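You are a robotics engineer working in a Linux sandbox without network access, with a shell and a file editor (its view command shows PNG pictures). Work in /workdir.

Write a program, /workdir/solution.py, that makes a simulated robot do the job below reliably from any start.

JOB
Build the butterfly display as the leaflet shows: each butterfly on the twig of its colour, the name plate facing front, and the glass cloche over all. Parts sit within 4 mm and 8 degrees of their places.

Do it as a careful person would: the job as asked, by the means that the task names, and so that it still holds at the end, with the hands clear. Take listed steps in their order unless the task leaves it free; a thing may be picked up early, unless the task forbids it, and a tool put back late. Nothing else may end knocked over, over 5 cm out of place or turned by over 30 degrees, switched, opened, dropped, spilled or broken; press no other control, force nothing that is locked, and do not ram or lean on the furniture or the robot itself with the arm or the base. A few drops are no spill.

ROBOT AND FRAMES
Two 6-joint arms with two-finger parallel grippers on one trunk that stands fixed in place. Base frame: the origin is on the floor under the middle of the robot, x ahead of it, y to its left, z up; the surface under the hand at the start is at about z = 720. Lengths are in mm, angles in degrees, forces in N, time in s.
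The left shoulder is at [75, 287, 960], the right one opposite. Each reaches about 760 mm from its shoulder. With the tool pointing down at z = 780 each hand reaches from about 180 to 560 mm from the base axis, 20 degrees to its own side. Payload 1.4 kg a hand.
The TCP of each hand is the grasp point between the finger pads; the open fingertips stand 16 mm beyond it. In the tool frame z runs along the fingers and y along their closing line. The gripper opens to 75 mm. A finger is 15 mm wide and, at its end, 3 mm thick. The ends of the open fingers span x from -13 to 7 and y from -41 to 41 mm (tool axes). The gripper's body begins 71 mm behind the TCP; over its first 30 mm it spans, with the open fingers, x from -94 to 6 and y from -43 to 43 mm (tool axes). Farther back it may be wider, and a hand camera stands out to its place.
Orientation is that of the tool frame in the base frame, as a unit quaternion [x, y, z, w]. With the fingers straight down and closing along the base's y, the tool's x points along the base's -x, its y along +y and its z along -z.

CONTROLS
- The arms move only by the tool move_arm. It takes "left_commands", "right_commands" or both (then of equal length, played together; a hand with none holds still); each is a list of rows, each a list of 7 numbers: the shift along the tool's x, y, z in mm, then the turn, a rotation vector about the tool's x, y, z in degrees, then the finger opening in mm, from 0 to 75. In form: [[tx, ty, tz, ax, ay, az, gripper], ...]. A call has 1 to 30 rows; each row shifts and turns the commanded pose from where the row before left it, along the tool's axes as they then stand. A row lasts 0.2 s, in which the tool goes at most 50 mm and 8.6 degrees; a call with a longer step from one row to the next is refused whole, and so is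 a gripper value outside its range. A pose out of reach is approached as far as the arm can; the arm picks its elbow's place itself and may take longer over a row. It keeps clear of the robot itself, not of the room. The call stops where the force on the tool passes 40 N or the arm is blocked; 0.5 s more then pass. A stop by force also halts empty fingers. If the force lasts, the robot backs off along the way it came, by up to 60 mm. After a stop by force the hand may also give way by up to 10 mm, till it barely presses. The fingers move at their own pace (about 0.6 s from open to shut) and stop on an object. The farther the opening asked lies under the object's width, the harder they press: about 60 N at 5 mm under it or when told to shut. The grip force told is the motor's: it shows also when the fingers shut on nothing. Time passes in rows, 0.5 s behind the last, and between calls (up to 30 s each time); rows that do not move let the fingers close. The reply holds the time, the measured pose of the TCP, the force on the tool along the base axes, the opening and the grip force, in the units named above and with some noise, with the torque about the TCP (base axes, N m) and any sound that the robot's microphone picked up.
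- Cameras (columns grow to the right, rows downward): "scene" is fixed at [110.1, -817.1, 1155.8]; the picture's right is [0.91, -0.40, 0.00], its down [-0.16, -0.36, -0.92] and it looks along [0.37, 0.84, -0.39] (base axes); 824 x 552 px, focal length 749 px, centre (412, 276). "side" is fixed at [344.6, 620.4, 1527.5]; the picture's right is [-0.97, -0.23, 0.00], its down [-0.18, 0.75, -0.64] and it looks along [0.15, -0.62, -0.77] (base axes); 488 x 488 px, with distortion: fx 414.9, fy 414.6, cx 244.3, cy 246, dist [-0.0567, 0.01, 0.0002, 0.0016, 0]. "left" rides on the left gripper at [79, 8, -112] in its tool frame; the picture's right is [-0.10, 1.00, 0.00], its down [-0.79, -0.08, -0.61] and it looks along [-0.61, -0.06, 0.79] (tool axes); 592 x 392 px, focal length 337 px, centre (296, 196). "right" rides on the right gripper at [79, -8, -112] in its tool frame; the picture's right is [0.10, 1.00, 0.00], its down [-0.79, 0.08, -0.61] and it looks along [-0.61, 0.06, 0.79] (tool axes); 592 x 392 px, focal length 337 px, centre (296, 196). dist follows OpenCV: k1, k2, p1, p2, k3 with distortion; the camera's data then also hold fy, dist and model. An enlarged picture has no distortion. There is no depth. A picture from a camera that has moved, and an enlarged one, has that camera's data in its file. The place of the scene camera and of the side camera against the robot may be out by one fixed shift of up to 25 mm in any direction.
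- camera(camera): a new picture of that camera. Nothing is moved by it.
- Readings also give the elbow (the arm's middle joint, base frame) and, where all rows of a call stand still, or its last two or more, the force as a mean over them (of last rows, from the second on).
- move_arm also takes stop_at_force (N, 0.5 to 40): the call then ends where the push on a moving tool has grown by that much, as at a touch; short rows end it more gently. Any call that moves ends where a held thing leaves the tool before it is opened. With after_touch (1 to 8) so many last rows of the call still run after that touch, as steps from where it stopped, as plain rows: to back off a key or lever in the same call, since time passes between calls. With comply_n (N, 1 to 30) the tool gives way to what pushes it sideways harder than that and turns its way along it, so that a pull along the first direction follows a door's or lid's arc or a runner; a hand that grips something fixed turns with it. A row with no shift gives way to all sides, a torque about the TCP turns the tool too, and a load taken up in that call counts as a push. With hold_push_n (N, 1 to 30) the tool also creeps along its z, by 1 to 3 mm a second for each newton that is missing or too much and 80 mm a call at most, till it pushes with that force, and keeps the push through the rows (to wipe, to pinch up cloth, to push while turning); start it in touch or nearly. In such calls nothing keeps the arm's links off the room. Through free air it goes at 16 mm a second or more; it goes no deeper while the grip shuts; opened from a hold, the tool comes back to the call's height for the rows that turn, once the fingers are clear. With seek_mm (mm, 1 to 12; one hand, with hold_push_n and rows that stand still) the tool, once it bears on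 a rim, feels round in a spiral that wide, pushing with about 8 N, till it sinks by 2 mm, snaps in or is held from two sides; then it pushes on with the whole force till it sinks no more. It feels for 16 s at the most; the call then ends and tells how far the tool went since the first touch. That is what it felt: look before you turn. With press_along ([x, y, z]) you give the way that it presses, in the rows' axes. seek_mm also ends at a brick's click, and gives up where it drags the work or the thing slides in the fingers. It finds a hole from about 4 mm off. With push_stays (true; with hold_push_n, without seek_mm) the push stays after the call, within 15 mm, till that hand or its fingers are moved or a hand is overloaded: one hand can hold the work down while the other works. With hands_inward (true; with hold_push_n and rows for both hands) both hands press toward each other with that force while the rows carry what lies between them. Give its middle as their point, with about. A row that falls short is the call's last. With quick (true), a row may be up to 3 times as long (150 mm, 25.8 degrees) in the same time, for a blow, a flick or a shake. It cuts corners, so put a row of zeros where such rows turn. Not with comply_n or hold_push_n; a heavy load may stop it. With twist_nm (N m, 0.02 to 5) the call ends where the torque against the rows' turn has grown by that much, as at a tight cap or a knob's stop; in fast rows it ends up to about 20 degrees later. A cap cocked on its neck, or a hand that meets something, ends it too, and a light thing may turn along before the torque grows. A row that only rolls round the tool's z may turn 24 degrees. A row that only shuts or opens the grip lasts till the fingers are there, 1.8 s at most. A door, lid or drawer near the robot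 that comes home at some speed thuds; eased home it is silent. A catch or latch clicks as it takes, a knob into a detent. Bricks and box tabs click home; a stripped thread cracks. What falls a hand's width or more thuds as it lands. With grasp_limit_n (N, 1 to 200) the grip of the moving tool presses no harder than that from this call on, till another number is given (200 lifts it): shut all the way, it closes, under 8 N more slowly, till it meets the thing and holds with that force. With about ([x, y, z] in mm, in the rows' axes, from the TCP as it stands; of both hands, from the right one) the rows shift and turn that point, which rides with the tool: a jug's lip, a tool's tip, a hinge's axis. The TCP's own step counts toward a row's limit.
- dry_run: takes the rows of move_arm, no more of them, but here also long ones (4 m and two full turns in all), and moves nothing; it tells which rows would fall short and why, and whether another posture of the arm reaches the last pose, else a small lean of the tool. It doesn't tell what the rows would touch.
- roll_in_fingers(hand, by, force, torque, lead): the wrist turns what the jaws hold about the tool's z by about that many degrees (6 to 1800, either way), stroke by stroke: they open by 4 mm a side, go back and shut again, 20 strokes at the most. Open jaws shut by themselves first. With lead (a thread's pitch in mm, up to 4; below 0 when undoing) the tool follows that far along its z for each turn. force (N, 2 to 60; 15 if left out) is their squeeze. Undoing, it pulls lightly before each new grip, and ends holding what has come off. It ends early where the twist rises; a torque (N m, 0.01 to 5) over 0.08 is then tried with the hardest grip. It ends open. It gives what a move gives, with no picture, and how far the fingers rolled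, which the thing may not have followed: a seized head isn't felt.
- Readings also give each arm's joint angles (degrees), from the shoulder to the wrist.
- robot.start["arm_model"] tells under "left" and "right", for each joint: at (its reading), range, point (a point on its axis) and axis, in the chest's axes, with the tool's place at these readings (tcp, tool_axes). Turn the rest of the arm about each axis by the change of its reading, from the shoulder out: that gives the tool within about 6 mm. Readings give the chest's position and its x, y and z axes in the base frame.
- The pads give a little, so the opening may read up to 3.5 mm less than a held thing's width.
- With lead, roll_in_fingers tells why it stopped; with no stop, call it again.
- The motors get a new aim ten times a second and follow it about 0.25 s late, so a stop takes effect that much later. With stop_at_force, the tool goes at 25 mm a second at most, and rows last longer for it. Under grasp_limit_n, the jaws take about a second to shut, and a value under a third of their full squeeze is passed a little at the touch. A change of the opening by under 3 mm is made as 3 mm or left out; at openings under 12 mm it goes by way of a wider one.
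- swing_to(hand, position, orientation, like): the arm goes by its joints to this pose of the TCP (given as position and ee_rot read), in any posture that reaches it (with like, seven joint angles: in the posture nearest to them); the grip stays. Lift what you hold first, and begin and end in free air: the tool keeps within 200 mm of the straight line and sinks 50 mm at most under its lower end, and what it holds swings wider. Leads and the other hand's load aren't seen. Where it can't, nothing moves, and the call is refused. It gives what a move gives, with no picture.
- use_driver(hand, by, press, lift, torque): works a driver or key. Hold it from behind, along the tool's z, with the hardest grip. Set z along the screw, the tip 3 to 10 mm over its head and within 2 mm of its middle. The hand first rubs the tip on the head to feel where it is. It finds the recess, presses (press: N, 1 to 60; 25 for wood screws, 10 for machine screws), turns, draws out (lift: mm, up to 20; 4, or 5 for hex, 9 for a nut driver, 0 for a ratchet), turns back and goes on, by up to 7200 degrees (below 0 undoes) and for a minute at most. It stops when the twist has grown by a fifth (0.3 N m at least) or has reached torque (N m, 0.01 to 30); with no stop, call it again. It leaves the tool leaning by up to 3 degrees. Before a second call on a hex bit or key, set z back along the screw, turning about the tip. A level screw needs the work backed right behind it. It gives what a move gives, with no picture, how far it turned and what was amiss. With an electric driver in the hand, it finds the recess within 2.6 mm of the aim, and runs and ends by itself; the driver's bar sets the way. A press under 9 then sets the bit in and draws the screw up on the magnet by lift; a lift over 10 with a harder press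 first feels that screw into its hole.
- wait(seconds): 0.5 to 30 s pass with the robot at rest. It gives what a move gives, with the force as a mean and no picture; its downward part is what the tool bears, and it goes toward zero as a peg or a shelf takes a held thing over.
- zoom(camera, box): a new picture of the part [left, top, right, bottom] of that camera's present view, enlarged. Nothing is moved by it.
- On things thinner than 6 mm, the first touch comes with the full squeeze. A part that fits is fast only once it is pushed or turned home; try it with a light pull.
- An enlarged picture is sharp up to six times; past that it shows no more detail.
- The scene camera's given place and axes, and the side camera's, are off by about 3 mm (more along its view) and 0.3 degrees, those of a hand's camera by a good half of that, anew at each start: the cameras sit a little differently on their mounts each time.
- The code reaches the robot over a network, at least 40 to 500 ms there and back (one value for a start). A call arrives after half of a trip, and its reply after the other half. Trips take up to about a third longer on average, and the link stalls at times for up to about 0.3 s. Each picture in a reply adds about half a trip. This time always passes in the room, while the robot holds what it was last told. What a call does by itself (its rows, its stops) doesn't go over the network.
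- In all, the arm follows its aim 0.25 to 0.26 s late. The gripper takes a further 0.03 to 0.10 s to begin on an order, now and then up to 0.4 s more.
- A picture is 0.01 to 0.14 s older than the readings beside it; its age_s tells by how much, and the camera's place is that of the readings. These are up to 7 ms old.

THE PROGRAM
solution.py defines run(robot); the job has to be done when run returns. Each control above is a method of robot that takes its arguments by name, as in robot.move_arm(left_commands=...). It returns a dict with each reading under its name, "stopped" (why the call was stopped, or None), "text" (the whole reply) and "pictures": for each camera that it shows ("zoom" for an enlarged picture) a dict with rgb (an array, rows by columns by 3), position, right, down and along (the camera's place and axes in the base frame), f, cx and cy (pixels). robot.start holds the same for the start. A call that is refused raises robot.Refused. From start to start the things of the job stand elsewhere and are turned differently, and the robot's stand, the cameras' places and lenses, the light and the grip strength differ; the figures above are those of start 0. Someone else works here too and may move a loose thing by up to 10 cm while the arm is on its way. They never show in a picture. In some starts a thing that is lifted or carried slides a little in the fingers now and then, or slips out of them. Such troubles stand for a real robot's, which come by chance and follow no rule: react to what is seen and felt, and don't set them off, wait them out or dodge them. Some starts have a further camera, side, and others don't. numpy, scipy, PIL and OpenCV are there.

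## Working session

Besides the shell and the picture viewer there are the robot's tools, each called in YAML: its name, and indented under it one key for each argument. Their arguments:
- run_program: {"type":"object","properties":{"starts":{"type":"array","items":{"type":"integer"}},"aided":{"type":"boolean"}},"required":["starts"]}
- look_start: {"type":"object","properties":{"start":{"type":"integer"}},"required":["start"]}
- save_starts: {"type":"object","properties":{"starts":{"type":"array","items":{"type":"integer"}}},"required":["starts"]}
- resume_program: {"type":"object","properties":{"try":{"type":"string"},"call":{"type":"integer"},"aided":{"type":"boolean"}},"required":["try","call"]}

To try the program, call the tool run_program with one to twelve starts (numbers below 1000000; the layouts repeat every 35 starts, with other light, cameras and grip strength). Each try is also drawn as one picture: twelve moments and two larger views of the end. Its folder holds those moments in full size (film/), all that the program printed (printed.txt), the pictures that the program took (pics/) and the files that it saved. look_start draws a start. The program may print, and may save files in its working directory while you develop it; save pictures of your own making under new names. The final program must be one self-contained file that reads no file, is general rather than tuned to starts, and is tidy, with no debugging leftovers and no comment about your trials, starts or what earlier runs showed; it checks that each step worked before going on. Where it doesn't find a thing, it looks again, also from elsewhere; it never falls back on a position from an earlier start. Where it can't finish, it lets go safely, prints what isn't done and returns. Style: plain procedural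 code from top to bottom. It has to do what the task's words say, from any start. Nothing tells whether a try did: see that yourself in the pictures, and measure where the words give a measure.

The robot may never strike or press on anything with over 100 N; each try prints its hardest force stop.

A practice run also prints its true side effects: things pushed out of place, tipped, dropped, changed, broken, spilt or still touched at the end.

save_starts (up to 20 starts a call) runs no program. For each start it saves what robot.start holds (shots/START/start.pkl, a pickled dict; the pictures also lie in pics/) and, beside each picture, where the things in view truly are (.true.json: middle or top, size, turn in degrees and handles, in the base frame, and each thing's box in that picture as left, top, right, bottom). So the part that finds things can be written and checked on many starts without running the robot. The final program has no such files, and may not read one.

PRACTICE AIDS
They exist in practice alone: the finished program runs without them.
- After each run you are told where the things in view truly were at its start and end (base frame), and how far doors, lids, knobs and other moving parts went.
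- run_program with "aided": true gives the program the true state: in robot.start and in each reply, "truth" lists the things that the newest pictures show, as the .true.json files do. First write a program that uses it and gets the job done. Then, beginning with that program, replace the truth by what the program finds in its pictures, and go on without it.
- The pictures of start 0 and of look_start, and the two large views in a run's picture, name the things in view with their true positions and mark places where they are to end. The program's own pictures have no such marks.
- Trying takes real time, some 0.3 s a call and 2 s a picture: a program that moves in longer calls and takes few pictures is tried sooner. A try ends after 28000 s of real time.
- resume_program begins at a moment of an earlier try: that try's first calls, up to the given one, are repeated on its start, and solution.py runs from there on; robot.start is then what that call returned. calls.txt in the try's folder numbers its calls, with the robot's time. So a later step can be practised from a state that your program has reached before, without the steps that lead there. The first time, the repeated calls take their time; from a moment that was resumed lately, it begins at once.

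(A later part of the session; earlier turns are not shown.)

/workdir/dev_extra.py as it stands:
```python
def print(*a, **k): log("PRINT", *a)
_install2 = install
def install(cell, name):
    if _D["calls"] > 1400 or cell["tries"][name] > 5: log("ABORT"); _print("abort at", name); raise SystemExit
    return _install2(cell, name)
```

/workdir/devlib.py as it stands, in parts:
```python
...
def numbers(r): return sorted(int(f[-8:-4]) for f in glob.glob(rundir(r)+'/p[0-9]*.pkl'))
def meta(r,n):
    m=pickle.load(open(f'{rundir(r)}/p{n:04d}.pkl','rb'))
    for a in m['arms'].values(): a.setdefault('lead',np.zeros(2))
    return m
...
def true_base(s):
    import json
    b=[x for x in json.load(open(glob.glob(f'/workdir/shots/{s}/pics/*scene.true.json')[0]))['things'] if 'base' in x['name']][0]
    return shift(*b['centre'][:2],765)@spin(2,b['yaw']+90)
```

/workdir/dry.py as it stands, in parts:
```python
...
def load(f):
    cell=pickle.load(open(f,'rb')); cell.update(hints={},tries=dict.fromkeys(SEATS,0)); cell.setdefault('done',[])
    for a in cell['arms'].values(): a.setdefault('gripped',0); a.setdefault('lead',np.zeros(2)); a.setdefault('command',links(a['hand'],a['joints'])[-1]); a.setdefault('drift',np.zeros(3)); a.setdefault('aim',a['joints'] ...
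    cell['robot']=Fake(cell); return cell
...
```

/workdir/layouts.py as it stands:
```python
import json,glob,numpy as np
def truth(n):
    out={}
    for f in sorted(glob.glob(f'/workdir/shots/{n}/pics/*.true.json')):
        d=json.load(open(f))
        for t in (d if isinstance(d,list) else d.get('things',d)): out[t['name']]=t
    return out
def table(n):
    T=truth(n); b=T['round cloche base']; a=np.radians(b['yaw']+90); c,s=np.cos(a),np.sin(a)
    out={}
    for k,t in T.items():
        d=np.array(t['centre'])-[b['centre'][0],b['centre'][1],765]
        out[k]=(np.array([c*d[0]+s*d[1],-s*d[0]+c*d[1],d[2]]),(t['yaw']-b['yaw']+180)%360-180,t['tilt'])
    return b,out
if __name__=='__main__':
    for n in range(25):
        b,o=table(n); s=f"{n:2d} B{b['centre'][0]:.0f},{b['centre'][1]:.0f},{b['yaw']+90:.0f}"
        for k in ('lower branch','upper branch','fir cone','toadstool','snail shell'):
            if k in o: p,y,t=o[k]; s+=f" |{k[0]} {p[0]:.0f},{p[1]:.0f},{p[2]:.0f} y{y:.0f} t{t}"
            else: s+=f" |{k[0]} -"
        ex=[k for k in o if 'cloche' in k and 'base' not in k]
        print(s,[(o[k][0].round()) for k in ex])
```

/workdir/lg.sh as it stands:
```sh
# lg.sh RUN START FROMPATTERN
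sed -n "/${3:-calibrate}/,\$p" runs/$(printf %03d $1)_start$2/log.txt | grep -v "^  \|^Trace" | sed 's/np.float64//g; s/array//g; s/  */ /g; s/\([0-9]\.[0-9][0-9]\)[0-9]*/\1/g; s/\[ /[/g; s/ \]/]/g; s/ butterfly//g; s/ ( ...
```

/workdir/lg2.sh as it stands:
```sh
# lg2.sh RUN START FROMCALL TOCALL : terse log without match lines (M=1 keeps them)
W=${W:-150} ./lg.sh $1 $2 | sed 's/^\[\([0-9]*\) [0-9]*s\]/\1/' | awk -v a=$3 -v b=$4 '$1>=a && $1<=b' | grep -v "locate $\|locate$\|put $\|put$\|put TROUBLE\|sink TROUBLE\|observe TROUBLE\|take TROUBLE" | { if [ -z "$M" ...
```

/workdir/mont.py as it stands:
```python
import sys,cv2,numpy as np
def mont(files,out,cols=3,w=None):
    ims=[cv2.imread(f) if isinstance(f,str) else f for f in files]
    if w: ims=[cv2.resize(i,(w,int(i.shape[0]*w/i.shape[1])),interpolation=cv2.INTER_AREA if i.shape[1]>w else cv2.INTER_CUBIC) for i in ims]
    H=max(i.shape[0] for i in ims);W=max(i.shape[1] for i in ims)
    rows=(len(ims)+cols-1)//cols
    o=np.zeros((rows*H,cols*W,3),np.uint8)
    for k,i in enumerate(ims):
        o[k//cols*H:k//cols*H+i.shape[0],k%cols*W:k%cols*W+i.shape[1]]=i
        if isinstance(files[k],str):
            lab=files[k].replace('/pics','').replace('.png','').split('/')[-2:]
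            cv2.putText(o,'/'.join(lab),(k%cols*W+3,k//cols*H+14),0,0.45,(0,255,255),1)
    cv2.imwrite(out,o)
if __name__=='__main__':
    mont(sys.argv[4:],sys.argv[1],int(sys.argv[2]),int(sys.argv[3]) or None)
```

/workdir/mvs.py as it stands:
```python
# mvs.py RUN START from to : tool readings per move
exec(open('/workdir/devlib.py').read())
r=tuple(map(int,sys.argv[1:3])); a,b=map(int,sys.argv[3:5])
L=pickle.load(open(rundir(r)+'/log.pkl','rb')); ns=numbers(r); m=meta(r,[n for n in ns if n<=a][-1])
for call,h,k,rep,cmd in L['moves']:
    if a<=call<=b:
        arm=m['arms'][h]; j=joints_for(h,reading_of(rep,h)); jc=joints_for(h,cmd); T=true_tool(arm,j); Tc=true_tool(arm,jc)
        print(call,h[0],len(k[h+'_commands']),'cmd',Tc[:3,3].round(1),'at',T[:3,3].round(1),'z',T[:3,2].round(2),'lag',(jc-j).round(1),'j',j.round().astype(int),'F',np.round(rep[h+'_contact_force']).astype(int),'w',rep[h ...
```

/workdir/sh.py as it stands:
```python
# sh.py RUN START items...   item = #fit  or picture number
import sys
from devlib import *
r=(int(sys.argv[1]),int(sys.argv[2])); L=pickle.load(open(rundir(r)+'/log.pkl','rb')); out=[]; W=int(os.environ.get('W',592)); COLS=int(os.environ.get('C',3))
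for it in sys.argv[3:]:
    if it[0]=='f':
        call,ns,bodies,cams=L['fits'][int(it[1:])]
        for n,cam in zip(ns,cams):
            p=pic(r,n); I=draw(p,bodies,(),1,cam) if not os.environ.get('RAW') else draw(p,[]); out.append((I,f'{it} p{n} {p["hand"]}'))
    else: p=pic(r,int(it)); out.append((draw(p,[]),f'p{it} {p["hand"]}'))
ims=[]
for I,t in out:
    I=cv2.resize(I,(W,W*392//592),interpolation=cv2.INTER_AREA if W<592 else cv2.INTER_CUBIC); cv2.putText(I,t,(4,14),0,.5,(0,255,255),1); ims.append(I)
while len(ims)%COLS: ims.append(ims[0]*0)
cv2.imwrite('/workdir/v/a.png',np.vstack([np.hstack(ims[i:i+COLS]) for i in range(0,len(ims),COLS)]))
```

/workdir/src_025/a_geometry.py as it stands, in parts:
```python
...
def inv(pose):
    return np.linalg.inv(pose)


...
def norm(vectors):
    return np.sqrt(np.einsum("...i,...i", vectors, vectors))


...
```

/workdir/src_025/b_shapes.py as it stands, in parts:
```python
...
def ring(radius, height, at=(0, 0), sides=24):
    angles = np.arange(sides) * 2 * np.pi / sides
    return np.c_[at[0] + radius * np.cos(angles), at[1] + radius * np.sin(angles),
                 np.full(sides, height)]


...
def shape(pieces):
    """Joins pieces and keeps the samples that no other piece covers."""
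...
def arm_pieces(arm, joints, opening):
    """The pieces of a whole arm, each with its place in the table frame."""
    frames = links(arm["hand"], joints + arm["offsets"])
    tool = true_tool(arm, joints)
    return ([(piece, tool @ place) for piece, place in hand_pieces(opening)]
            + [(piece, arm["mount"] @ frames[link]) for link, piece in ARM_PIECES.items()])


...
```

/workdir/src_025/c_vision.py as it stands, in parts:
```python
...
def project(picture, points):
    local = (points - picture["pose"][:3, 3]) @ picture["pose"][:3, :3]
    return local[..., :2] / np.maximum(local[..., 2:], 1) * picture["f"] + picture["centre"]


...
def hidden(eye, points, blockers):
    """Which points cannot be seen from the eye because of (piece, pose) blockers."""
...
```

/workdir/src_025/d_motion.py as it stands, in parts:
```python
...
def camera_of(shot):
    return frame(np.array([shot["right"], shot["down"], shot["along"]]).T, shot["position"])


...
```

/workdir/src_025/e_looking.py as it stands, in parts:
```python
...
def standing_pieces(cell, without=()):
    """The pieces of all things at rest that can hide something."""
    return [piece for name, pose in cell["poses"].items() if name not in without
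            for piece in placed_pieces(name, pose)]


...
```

View /workdir/v/a.png

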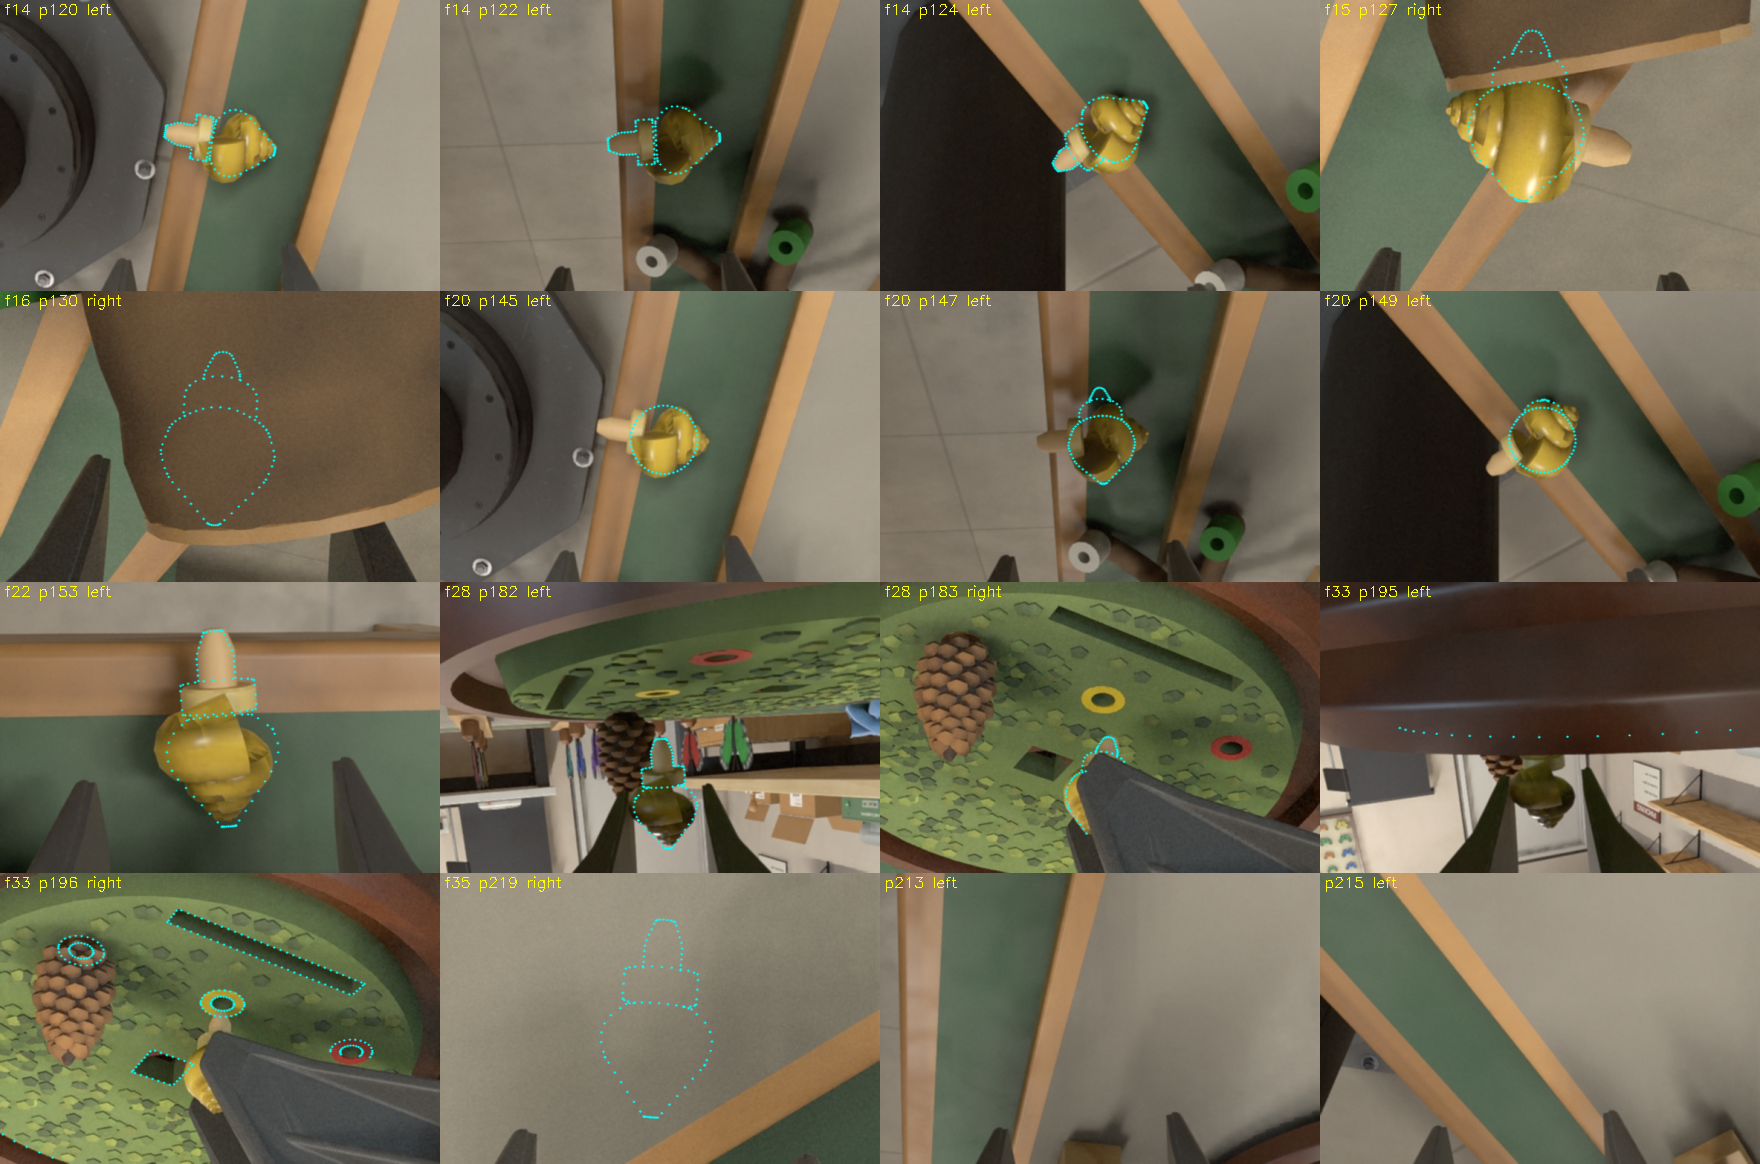

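```bash
cd /workdir && export OMP_NUM_THREADS=1; python3 mvs.py 25 22 154 158 | cut -c1-170;python3 mvs.py 25 22 168 177 | cut -c1-170; python3 mvs.py 25 22 193 210 | cut -c1-170; W=130 ./lg2.sh 25 22 280 364 | grep -v "^[0-9]* #" | tail -32; W=440 C=4 python3 sh.py 25 24 77 79 81 211
```

```text
154 l 4 cmd [-187.9  303.2  -18.6] at [-188.4  300.9  -17. ] z [-0.34  0.13 -0.93] lag [ 0.3  0.3 -0.  -0.2  0.2  0.4] j [-19  44 109  48  -1 -29] F [-1  0  1] w 34.6 
155 l 3 cmd [-190.2  305.3  -25.2] at [-190.6  303.5  -24. ] z [-0.34  0.13 -0.93] lag [ 0.3  0.3 -0.1 -0.1  0.2  0.3] j [-19  45 110  47  -1 -28] F [0 0 0] w 34.6 
156 l 2 cmd [-190.2  305.3  -25.2] at [-191.   303.9  -24.6] z [-0.34  0.13 -0.93] lag [ 0.3  0.2 -0.1  0.   0.1  0.2] j [-19  45 110  47  -1 -28] F [ 1 -1  1] w 21.2 
157 l 5 cmd [-188.8  304.8   -6.3] at [-190.9  304.1   -6.7] z [-0.34  0.13 -0.93] lag [ 0.3 -0.2  0.  -0.3  0.1  0.1] j [-19  42 110  50  -1 -28] F [-1  1 -1] w 21.2 
158 l 4 cmd [-188.3  304.7   10.8] at [-189.1  303.7    9.9] z [-0.33  0.13 -0.93] lag [ 0.2 -0.1 -0.1  0.2 -0.   0.2] j [-19  39 110  52  -1 -28] F [ 1 -1 -1] w 21.2 
168 l 3 cmd [-44.3   0.4  27.5] at [-44.    0.2  29.3] z [ 0.89  0.   -0.46] lag [-0.1  0.3 -0.2  0.1  0.2 -0.1] j [-59  50  94  -9  49 -42] F [0 1 0] w 20.9 
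169 l 3 cmd [-44.7   1.4  25.9] at [-44.1   0.7  28.6] z [ 0.89  0.   -0.45] lag [-0.1  0.4 -0.2  0.4  0.2 -0.2] j [-59  50  95 -10  49 -42] F [ 0 -1  0] w 20.9 
170 l 4 cmd [-45.2   2.   16.9] at [-43.1  -1.2  25.9] z [ 0.9   0.   -0.44] lag [ 0.   0.8  0.   0.5 -0.2 -0.2] j [-59  51  95 -11  49 -42] F [0 0 3] w 20.9 
171 l 3 cmd [-45.4   2.2  13.4] at [-42.4  -0.9  25.5] z [ 0.89  0.01 -0.45] lag [ 0.1  1.   0.2  0.3 -0.9 -0.1] j [-59  51  94 -10  49 -42] F [-1  2  1] w 20.9 
172 l 5 cmd [-44.4   0.7  30.7] at [-44.1   0.8  26.9] z [ 0.89  0.01 -0.45] lag [ 0.1 -0.8  0.6 -0.2 -0.4  0.1] j [-59  51  94  -9  49 -42] F [ 0  0 -2] w 20.9 
173 l 4 cmd [-45.1   0.9  19.1] at [-43.2  -1.4  25.8] z [ 0.89  0.01 -0.45] lag [ 0.1  0.5  0.5 -0.2 -0.5 -0. ] j [-59  51  94 -10  49 -42] F [0 1 2] w 20.9 
174 l 3 cmd [-45.5   2.6  14.7] at [-42.2  -1.1  25.4] z [ 0.89  0.01 -0.45] lag [ 0.2  0.7  0.4  0.6 -1.1 -0.2] j [-59  51  94 -11  49 -42] F [-2  4  2] w 20.9 
175 l 5 cmd [-44.2   0.8  30.7] at [-44.7   1.5  27.2] z [ 0.89  0.01 -0.45] lag [ 0.1 -0.6  0.3 -0.3 -0.4  0.2] j [-59  50  94  -9  49 -42] F [ 1 -1 -1] w 20.9 
176 l 3 cmd [-44.2   0.8  30.7] at [-44.6   1.7  27. ] z [ 0.89  0.01 -0.45] lag [ 0.1 -0.6  0.3 -0.2 -0.4  0.1] j [-59  50  94  -9  49 -42] F [ 1 -1 -2] w 20.9 
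177 l 5 cmd [-43.9   0.6  47.2] at [-44.2   1.2  42.4] z [ 0.89  0.01 -0.46] lag [ 0.1 -0.8  0.6 -0.6 -0.4  0.2] j [-59  48  94  -7  49 -42] F [ 2 -1 -2] w 20.9 
193 l 5 cmd [-37.7  12.5  27. ] at [-37.6  10.2  28.6] z [ 0.32 -0.89 -0.31] lag [ 0.3  0.3  0.3 -0.8 -0.4 -0.4] j [-38  49 115 -54 -32   7] F [0 0 1] w 20.9 
194 l 3 cmd [-35.   12.8  29. ] at [-35.6  11.1  28.8] z [ 0.32 -0.89 -0.31] lag [ 0.3  0.1  0.3 -0.7 -0.4 -0.3] j [-37  49 115 -54 -32   7] F [-1  1  1] w 20.9 
197 l 5 cmd [-34.9  12.7  48.4] at [-34.7  12.1  46. ] z [ 0.32 -0.9  -0.3 ] lag [ 0.1 -0.5  0.2  0.2 -0.  -0.1] j [-37  46 115 -52 -33   7] F [ 0 -2 -1] w 20.9 
198 l 3 cmd [-35.2   9.9  49.6] at [-35.8  11.5  45.6] z [ 0.32 -0.89 -0.32] lag [-0.1 -0.4 -0.1 -0.   0.2 -0.1] j [-37  46 115 -51 -32   7] F [ 0  0 -2] w 20.9 
199 l 3 cmd [-35.3  10.   49.9] at [-35.8  11.5  45.6] z [ 0.32 -0.89 -0.32] lag [-0.1 -0.5 -0.   0.   0.1 -0.1] j [-37  46 115 -51 -32   7] F [ 0  1 -1] w 20.9 
200 l 3 cmd [-35.4  10.   50.3] at [-35.8  11.5  45.6] z [ 0.32 -0.89 -0.32] lag [-0.1 -0.6 -0.   0.1  0.1 -0.1] j [-37  46 115 -51 -32   7] F [ 0  1 -1] w 20.9 
201 l 3 cmd [-35.5  10.1  50.6] at [-35.3  11.5  47.5] z [ 0.33 -0.89 -0.31] lag [-0.2 -0.4 -0.1  0.3  0.1 -0.1] j [-37  46 115 -51 -32   7] F [ 1 -1 -2] w 20.9 
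202 l 25 cmd [-149.9  110.3    9.3] at [-150.3  109.9   13.1] z [ 0.01  0.   -1.  ] lag [ 0.2  0.7 -0.2 -0.2 -0.1 -0. ] j [-43  44  91  45  -1 -46] F [ 1 -1  1] w 20.9 
203 l 5 cmd [-150.9  112.6   -8.6] at [-151.6  111.8   -5.4] z [ 0.  0. -1.] lag [ 0.1  0.8 -0.5  0.2  0.   0.1] j [-43  46  92  42  -2 -46] F [0 1 0] w 20.9 
204 l 3 cmd [-148.1  111.7   -6.5] at [-148.9  111.4   -4.3] z [ 0.  0. -1.] lag [ 0.1  0.6 -0.5  0.2 -0.1  0.1] j [-43  46  91  42  -2 -46] F [-2  1  0] w 20.9 
205 l 4 cmd [-149.1  112.2  -17.1] at [-149.1  111.1  -13. ] z [ 0.  0. -1.] lag [ 0.1  0.6  0.1 -0.4 -0.1  0.1] j [-43  48  91  41  -2 -46] F [-1  0  1] w 20.9 
206 l 2 cmd [-149.1  112.2  -17.1] at [-148.7  111.   -13.1] z [ 0.  0. -1.] lag [ 0.1  0.5  0.1 -0.3  0.   0.1] j [-43  48  91  41  -2 -46] F [1 0 1] w 32.8 
207 l 5 cmd [-146.7  109.9    2. ] at [-147.8  109.7   -0.6] z [-0.    0.01 -1.  ] lag [ 0.2 -0.8  0.7 -0.6 -0.1  0. ] j [-43  47  90  44  -2 -46] F [ 0 -1 -1] w 32.8 
208 l 4 cmd [-148.2  111.    34.3] at [-149.2  110.7   32.7] z [ 0.01 -0.   -1.  ] lag [ 0.2 -0.2 -0.   0.1 -0.1 -0. ] j [-43  42  90  48  -2 -46] F [ 3 -2  0] w 32.8 
209 r 8 cmd [ -98.7 -200.2  382.4] at [-100.1 -196.7  379.3] z [ 0.64  0.   -0.77] lag [-1.   0.7 -1.5  0.8  0.8 -0.7] j [ 1 -8 79 69 -1  1] F [ 0  0 -2] w 33.5 
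210 l 3 cmd [-155.5  110.3   49.9] at [-154.7  110.4   49.4] z [ 0.06  0.01 -1.  ] lag [-0.2 -0.5  0.6 -0.4  0.3 -0.4] j [-45  38  92  48   1 -47] F [ 1 -1  0] w 32.8 
283 is_seated name plate False [-79. 0.3 -23.4 0.2 -1.9 0.1]
283 plan name plate merit 2 right [0 0 19] y90 p0
287 is_seated name plate False [-80.3 -2.9 -25.1 0.3 -2.1 -0.5]
292 take width 4.3
295 ! left None ["left hand out of reach, approached as far as the arm can: row 13 (row 13: the arm would meet the robot's 
297 fit_held #59 s0.65 d[0.6 1.9 2.5 0.6 -1.3 -1.3]
297 off [1.5 1.8 22.6 0.4 -1.1 -1.5]
303 fit_held #61 s0.84 d[-0.3 -0.5 1.1 -1.5 -0.1 0.7]
303 off [0.5 0.7 14.8 -1.2 -0.4 0.8]
306 fit_held #63 s0.86 d[-0.5 0.3 -0.1 0.2 1.5 0.2]
306 off [-0.2 0.2 13.7 -0. 1.5 0.5]
308 fit_held #65 s0.85 d[-0.1 0.3 0.2 0.2 0. -0.1]
308 off [-0.2 0.5 14. 0.2 1.5 0.4]
316 fit_held #67 s0.85 d[0.4 0. -0. -0.3 -1. -0.1]
316 off [0.2 -0.3 4.2 -0.2 -0.7 -0.2]
319 fit_held #69 s0.80 d[0.4 0. 0.1 -0.1 -1. -0.3]
319 off [0.3 -0.2 0.4 -0.1 -0.6 -0.4]
319 sink [-0.3 -0.2 0.1]
324 is_seated name plate True [0.7 -0.3 0.2 -0. -2.4 0.]
324 ===== snail
331 guesses snail [] None
337 guesses snail [0.8 0.8 0.8 0.72 0.71] (([-58., 128., -26.]), 'tilt 89')
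344 is_seated snail False [-31.5 141.3 -17.1 43.2 80.8 -46.8]
344 plan snail merit -21 right [2 0 19] y-180 p-70 STOP [32. -410. -27. 104. 38. -104.]
351 is_seated snail False [-31.5 141.2 -17. 43.2 80.9 -46.7]
357 take width 21.2
364 ABORT
364 PRINT calls 364 robot time 626 real 646 cpu 109 rss 505Traceback (most recent call last):
  File "/workdir/sh.py", line 10, in <module>
    else: p=pic(r,int(it)); out.append((draw(p,[]),f'p{it} {p["hand"]}'))
            ~~~^^^^^^^^^^^
  File "/workdir/devlib.py", line 32, in pic
    m=meta(r,n); rgb=cv2.imread(f'{rundir(r)}/p{n:04d}.png')[:,:,::-1]
  File "/workdir/devlib.py", line 28, in meta
    m=pickle.load(open(f'{rundir(r)}/p{n:04d}.pkl','rb'))
                  ~~~~^^^^^^^^^^^^^^^^^^^^^^^^^^^^^^^^^^
FileNotFoundError: [Errno 2] No such file or directory: '/workdir/runs/025_start24/p0211.pkl'
```

```bash
cd /workdir && export OMP_NUM_THREADS=1; W=440 C=4 python3 sh.py 25 24 77 79 81 49 51 53 55 57; python3 layouts.py 2>&1 | cut -c1-220 | head -30
```

```text
 0 B496,-50,0 |l -68,191,0 y0 t0 |u -160,176,-1 y18 t0 |f -148,335,-14 y-127 t0 |t -133,444,-15 y-90 t0 |s -61,317,-21 y33 t0 []
 1 B523,-104,1 |l 9,173,-17 y-6 t36 |u 117,188,-1 y-134 t0 |f -142,416,-14 y-25 t0 |t -142,353,-15 y-177 t0 |s -70,267,-21 y-145 t0 []
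 2 B512,-90,1 |l -70,189,0 y0 t0 |u 124,176,-1 y-82 t0 |f -127,286,-14 y94 t0 |t -70,341,-27 y-12 t76 |s -68,458,-30 y119 t0 []
 3 B522,0,0 |l -69,190,0 y0 t0 |u 72,180,3 y0 t0 |f -128,458,-23 y-27 t0 |t -140,328,-15 y32 t0 |s -17,465,-30 y72 t0 []
 4 B479,-51,-2 |l -69,191,0 y0 t0 |u 72,180,3 y0 t0 |f -68,389,-14 y-155 t0 |t -148,315,-15 y-82 t0 |s -46,513,-34 y127 t90 []
 5 B522,0,0 |l -69,190,0 y0 t0 |u 72,180,3 y0 t0 |f -44,480,-23 y141 t0 |t -73,378,-15 y-121 t0 |s 8,216,-21 y6 t0 []
 6 B522,50,0 |l -42,168,-11 y-96 t35 |u 72,180,3 y0 t0 |f -69,482,-23 y-61 t0 |t -58,331,-15 y83 t0 |s -151,320,-21 y-24 t0 []
 7 B419,-159,0 |l -69,190,0 y0 t0 |u 20,206,-1 y-148 t0 |f -144,287,-14 y46 t0 |t -139,405,-15 y-57 t0 |s -77,481,-30 y19 t0 []
 8 B464,-59,1 |l -192,178,-24 y-158 t52 |u 42,182,-1 y-140 t0 |f -94,478,-23 y-100 t0 |t 8,470,-24 y-128 t0 |s -52,344,-21 y97 t0 []
 9 B431,-158,0 |l -69,190,0 y0 t0 |u 39,185,-1 y0 t0 |f -132,433,-14 y160 t0 |t -62,306,-15 y0 t0 |s -91,483,-30 y148 t0 []
10 B522,0,0 |l -32,177,-11 y-121 t35 |u 72,180,3 y0 t0 |f -114,473,-23 y129 t0 |t -151,297,-15 y-99 t0 |s -38,465,-30 y141 t0 []
11 B477,-49,-1 |l -162,165,-19 y-124 t43 |u 120,188,-1 y-34 t0 |f 8,222,-14 y-14 t0 |t -201,314,-25 y132 t156 |s -97,439,-21 y169 t0 []
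12 B518,-60,0 |l -142,218,-11 y110 t36 |u 19,193,-1 y126 t0 |f -44,487,-23 y86 t0 |t -139,415,-15 y102 t0 |s -144,285,-21 y128 t0 []
13 B466,-101,0 |l -46,167,-12 y-89 t32 |u 137,177,-10 y118 t50 |f -135,260,-14 y-66 t0 |t 14,478,-24 y-61 t0 |s -140,411,-21 y-81 t0 []
14 B422,-100,0 |l -69,190,0 y0 t0 |u 138,196,-1 y-14 t0 |f -148,225,-14 y-122 t0 |t -96,527,-36 y-77 t76 |s -73,280,-21 y-87 t0 []
15 B472,-100,0 |l -55,205,-11 y-176 t35 |u -160,203,-1 y-175 t0 |f -54,331,-26 y15 t90 |t -151,389,-15 y-73 t0 |s -137,309,-21 y80 t0 []
16 B478,-54,0 |l -69,190,0 y0 t0 |u 72,180,3 y0 t0 |f -139,460,-23 y117 t0 |t -140,251,-15 y162 t0 |s -102,470,-30 y78 t0 []
17 B522,0,0 |l -135,172,-15 y6 t33 |u 119,180,-1 y-41 t0 |f -145,342,-14 y110 t0 |t -11,484,-24 y-155 t0 |s -25,208,-21 y35 t0 []
18 B563,-52,1 |l 4,180,-6 y1 t92 |u -161,282,-1 y2 t0 |f -27,476,-23 y-19 t0 |t 17,469,-24 y-23 t0 |s -71,359,-21 y168 t0 []
19 B475,-57,-2 |l -68,191,0 y0 t0 |u 74,180,3 y0 t0 |f -148,305,-14 y2 t0 |t -138,397,-15 y-86 t0 |s -61,364,-21 y-108 t0 []
20 B472,-100,0 |l -115,191,-4 y31 t2 |u 124,173,-1 y-160 t0 |f -53,364,-14 y-86 t0 |t -112,481,-24 y-67 t0 |s 8,213,-21 y-9 t0 []
21 B481,-42,0 |l -189,174,-22 y-171 t47 |u 23,174,-9 y96 t47 |f -81,225,-14 y-152 t0 |t -58,325,-15 y-155 t0 |s -92,478,-34 y-98 t90 []
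22 B472,-100,0 |l -167,226,-19 y120 t43 |u 127,189,-1 y136 t0 |f -33,468,-23 y-139 t0 |t -40,242,-15 y174 t0 |s -199,304,-34 y-177 t90 []
23 B469,-42,-1 |l -160,152,-6 y14 t93 |u 39,186,-1 y-15 t0 |f -148,481,-23 y56 t0 |t -64,459,-24 y56 t0 |s -139,281,-21 y118 t0 []
24 B472,-100,0 |l -151,147,-17 y-85 t37 |u 20,171,-11 y-149 t58 |f 193,231,-35 y-180 t90 |t -142,438,-15 y-58 t0 |s -148,329,-21 y-32 t0 []
```

View /workdir/v/a.png

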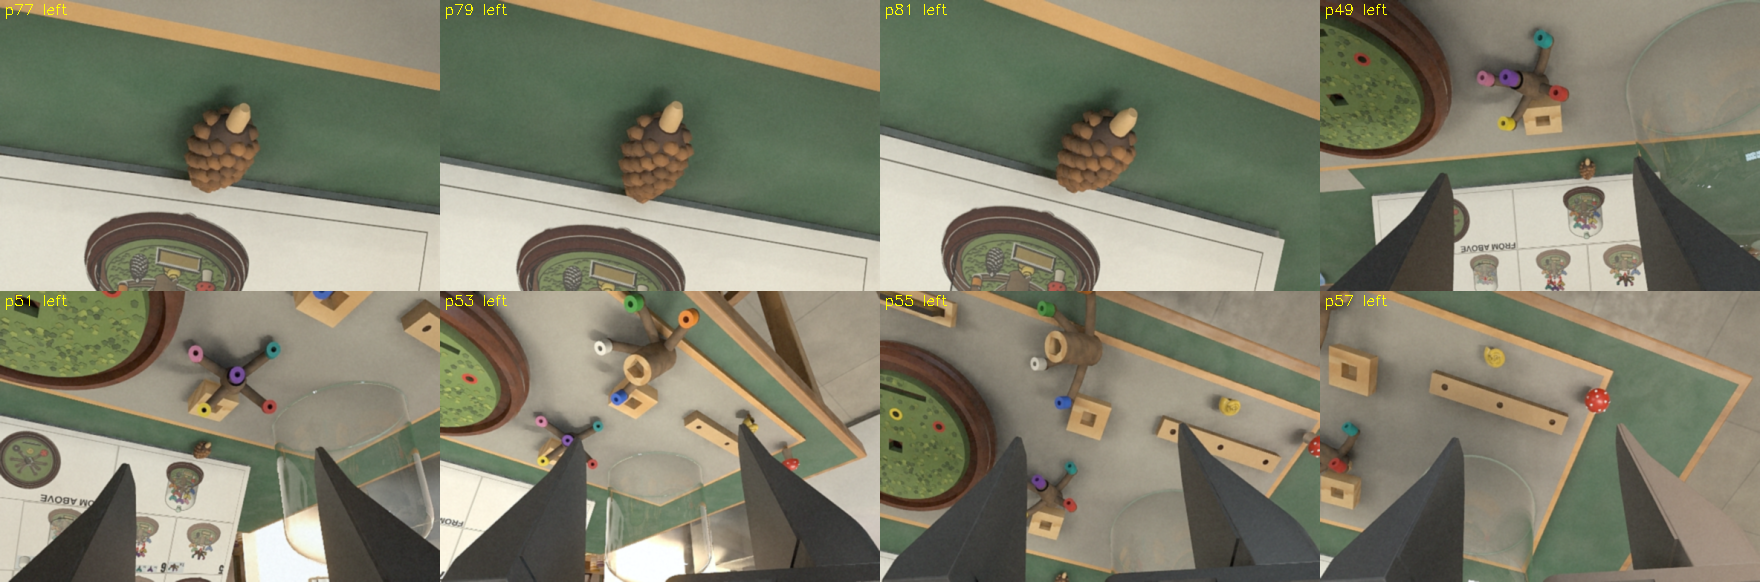

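```bash
cd /workdir && export OMP_NUM_THREADS=1; cat > t2.py <<'EOF'
exec(open('/workdir/devlib.py').read())
ims=[]
for s in range(25):
    st=pickle.load(open(f'shots/{s}/start.pkl','rb')); sh=st['pictures']['scene']; B=true_base(s); C=inv(B)@camera_of(sh)
    c=np.array([56,351,-36.]); v=C[:3,3]-c; p=dict(pose=C,f=sh['f'],centre=np.array([sh['cx'],sh['cy']])); u=project(p,c)
    print(s,C[:3,3].round(),'d %.0f el %.0f'%(norm(v),np.degrees(np.arcsin(v[2]/norm(v)))),'f %.0f'%sh['f'],sh['rgb'].shape[1::-1],u.round(),'dist' in sh,end=' | ' if s%2==0 else '\n')
    k=sh['f']/norm(v); M=np.array([[1/k*.8,0,160-u[0]/k*.8],[0,1/k*.8,190-u[1]/k*.8]]); ims.append(cv2.warpAffine(sh['rgb'][:,:,::-1],M,(320,240),flags=cv2.INTER_CUBIC))
cv2.imwrite('v/a.png',np.vstack([np.hstack(ims[i:i+5]) for i in range(0,20,5)]))
EOF
python3 t2.py
```

```text
0 [-386. -767.  391.] d 1276 el 20 f 749 (824, 552) [384. 231.] False | 1 [-248. -816.  500.] d 1320 el 24 f 688 (824, 552) [453. 213.] False
2 [-629. -661.  330.] d 1275 el 17 f 758 (824, 552) [353. 294.] False | 3 [-119. -889.  409.] d 1329 el 20 f 738 (824, 552) [500. 249.] False
4 [ -424. -1114.   449.] d 1616 el 17 f 758 (824, 552) [393. 270.] False | 5 [-558. -784.  349.] d 1347 el 17 f 758 (824, 552) [310. 291.] False
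6 [-684. 1131.  399.] d 1160 el 22 f 758 (824, 552) [261. 365.] False | 7 [-122.  980.  321.] d 745 el 29 f 697 (824, 552) [281. 426.] False
8 [  61. -850.  464.] d 1301 el 23 f 721 (824, 552) [522. 236.] False | 9 [-279.  958.  467.] d 856 el 36 f 673 (824, 552) [311. 399.] False
10 [-442.  870.  415.] d 849 el 32 f 683 (824, 552) [276. 394.] False | 11 [ -439. -1139.   392.] d 1628 el 15 f 758 (824, 552) [410. 272.] False
12 [ 148. -782.  529.] d 1270 el 26 f 695 (824, 552) [523. 222.] False | 13 [-174. -858.  303.] d 1276 el 15 f 735 (824, 552) [477. 281.] False
14 [-305. -797.  373.] d 1271 el 19 f 758 (824, 552) [429. 223.] False | 15 [-436.  809.  295.] d 749 el 26 f 730 (824, 552) [227. 436.] False
16 [  276. -1138.   467.] d 1587 el 18 f 758 (824, 552) [545. 289.] False | 17 [ -485. -1078.   494.] d 1617 el 19 f 758 (824, 552) [395. 266.] False
18 [ -778. -1012.   391.] d 1654 el 15 f 758 (824, 552) [384. 302.] False | 19 [ -80. -909.  382.] d 1335 el 18 f 758 (824, 552) [530. 265.] False
20 [ -473. -1114.   370.] d 1610 el 15 f 758 (824, 552) [392. 297.] False | 21 [-457.  877.  418.] d 864 el 32 f 732 (824, 552) [252. 387.] False
22 [-463. -707.  440.] d 1271 el 22 f 683 (824, 552) [390. 235.] False | 23 [ -340. -1117.   548.] d 1629 el 21 f 758 (824, 552) [440. 251.] False
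24 [-373. -772.  397.] d 1278 el 20 f 745 (824, 552) [389. 228.] False | 
```

View /workdir/v/a.png

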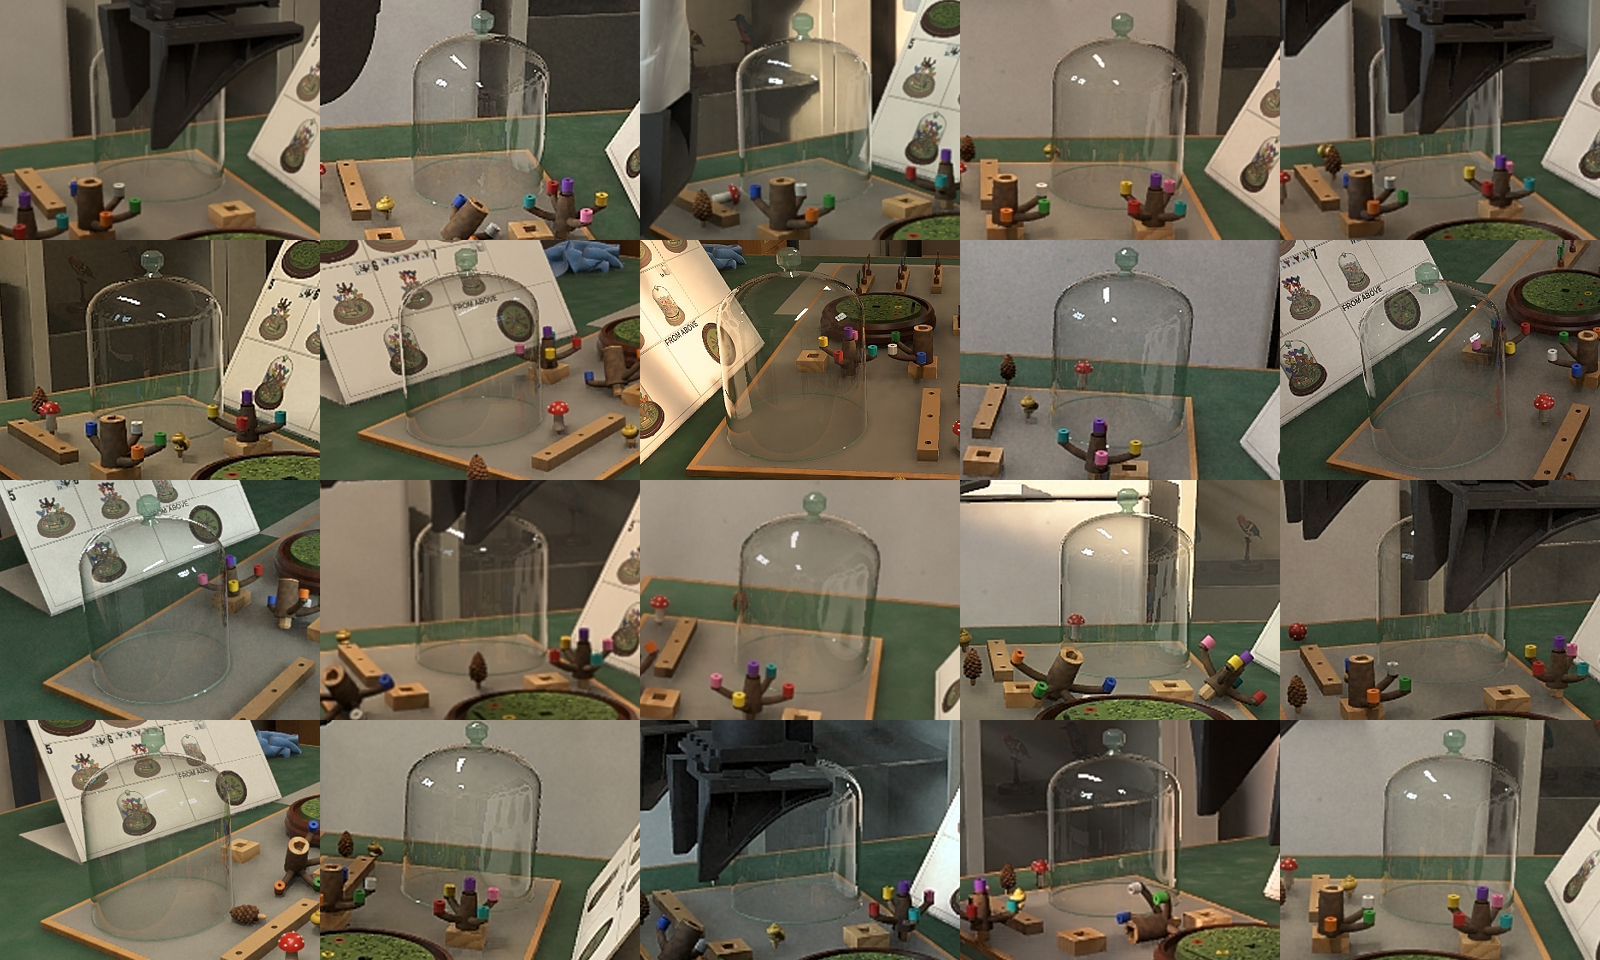

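```bash
cd /workdir && export OMP_NUM_THREADS=1; cat > t2.py <<'EOF'
exec(open('/workdir/devlib.py').read())
eyes=[]
for s in range(25):
    st=pickle.load(open(f'shots/{s}/start.pkl','rb')); eyes.append((inv(true_base(s))@camera_of(st['pictures']['scene']))[:3,3])
R=ring(82,-36,(56,351),40); K=np.array([[56,351,165.]])
for r in ((25,4),(25,21)):
    V=[];KV=[];HV=[]
    for n in numbers(r)[30::3]:
        m=meta(r,n)
        if 'cloche' not in m['poses'] or norm(m['poses']['cloche'][:2,3])<100: continue
        bl=standing_pieces(m)+[x for a in m['arms'].values() for x in arm_pieces(a,a['joints'],a['width'])]
        V.append([1-hidden(e,R,bl).mean() for e in eyes]); KV.append([1-hidden(e,K,bl).mean() for e in eyes])
    V=np.array(V);KV=np.array(KV)
    print(r,len(V)); print(' rim<.3',(100*(V<.3).mean(0)).astype(int)); print(' knob hidden',(100*(KV<.3).mean(0)).astype(int)); print(' both',(100*((KV<.3)&(V<.3)).mean(0)).astype(int))
EOF
python3 t2.py
```

```text
(25, 4) 90
 rim<.3 [15 35  2  7 24 10  0  0 15  3  1 13  8 15 26  0  0 18  3  6 10  1 12 31 14]
 knob hidden [46 87 22 74 51 31  2  2 53  4  5 45 34 76 51  5  7 54 24 68 37  5 40 75 50]
 both [11 34  2  6 20  7  0  0 14  3  1  8  5 15 22  0  0 14  3  5  4  1  5 30 10]
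(25, 21) 92
 rim<.3 [16 25  1 14 10  5  0  0 10  1  1  4  9 11 18  1  0 17  1  7  5  1 13 19 16]
 knob hidden [42 84 46 71 53 55  4  0 50  3  5 41 29 69 50  6 10 58 45 69 35  6 51 76 42]
 both [16 23  1 13 10  4  0  0  8  1  1  4  8 11 18  1  0 17  1  6  5  1 11 18 16]
```

```bash
cd /workdir && export OMP_NUM_THREADS=1; cat layouts.py; grep -n '"found"\]\|"sought"\]' src/*.py dev_tail.py bo2.py | cut -c1-150; python3 - <<'EOF'
import json,glob
b=[x for x in json.load(open(glob.glob('/workdir/shots/22/pics/*scene.true.json')[0]))['things'] if 'snail' in x['name']]; print(b)
EOF
```

```text
import json,glob,numpy as np
def truth(n):
    out={}
    for f in sorted(glob.glob(f'/workdir/shots/{n}/pics/*.true.json')):
        d=json.load(open(f))
        for t in (d if isinstance(d,list) else d.get('things',d)): out[t['name']]=t
    return out
def table(n):
    T=truth(n); b=T['round cloche base']; a=np.radians(b['yaw']+90); c,s=np.cos(a),np.sin(a)
    out={}
    for k,t in T.items():
        d=np.array(t['centre'])-[b['centre'][0],b['centre'][1],765]
        out[k]=(np.array([c*d[0]+s*d[1],-s*d[0]+c*d[1],d[2]]),(t['yaw']-b['yaw']+180)%360-180,t['tilt'])
    return b,out
if __name__=='__main__':
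    for n in range(25):
        b,o=table(n); s=f"{n:2d} B{b['centre'][0]:.0f},{b['centre'][1]:.0f},{b['yaw']+90:.0f}"
        for k in ('lower branch','upper branch','fir cone','toadstool','snail shell'):
            if k in o: p,y,t=o[k]; s+=f" |{k[0]} {p[0]:.0f},{p[1]:.0f},{p[2]:.0f} y{y:.0f} t{t}"
            else: s+=f" |{k[0]} -"
        ex=[k for k in o if 'cloche' in k and 'base' not in k]
        print(s,[(o[k][0].round()) for k in ex])
src/f_finding.py:167:            if best["support"] > 0.72 or not fit["sought"][0]:
src/f_finding.py:181:            for view, adrift in zip(fit["pictures"], fit["found"] < 0.8 * enough * (fit["sought"] - 10))]
src/h_handling.py:114:    return (fit["found"] + 7) / (fit["sought"] + 10)
[{'name': 'snail shell', 'centre': [273.0, 204.0, 731.0], 'size': [22.0, 22.0, 31.0], 'yaw': 93.0, 'tilt': 90, 'foot_top_z': [717.0, 744.0], 'box': [257, 264, 275, 277]}]
```

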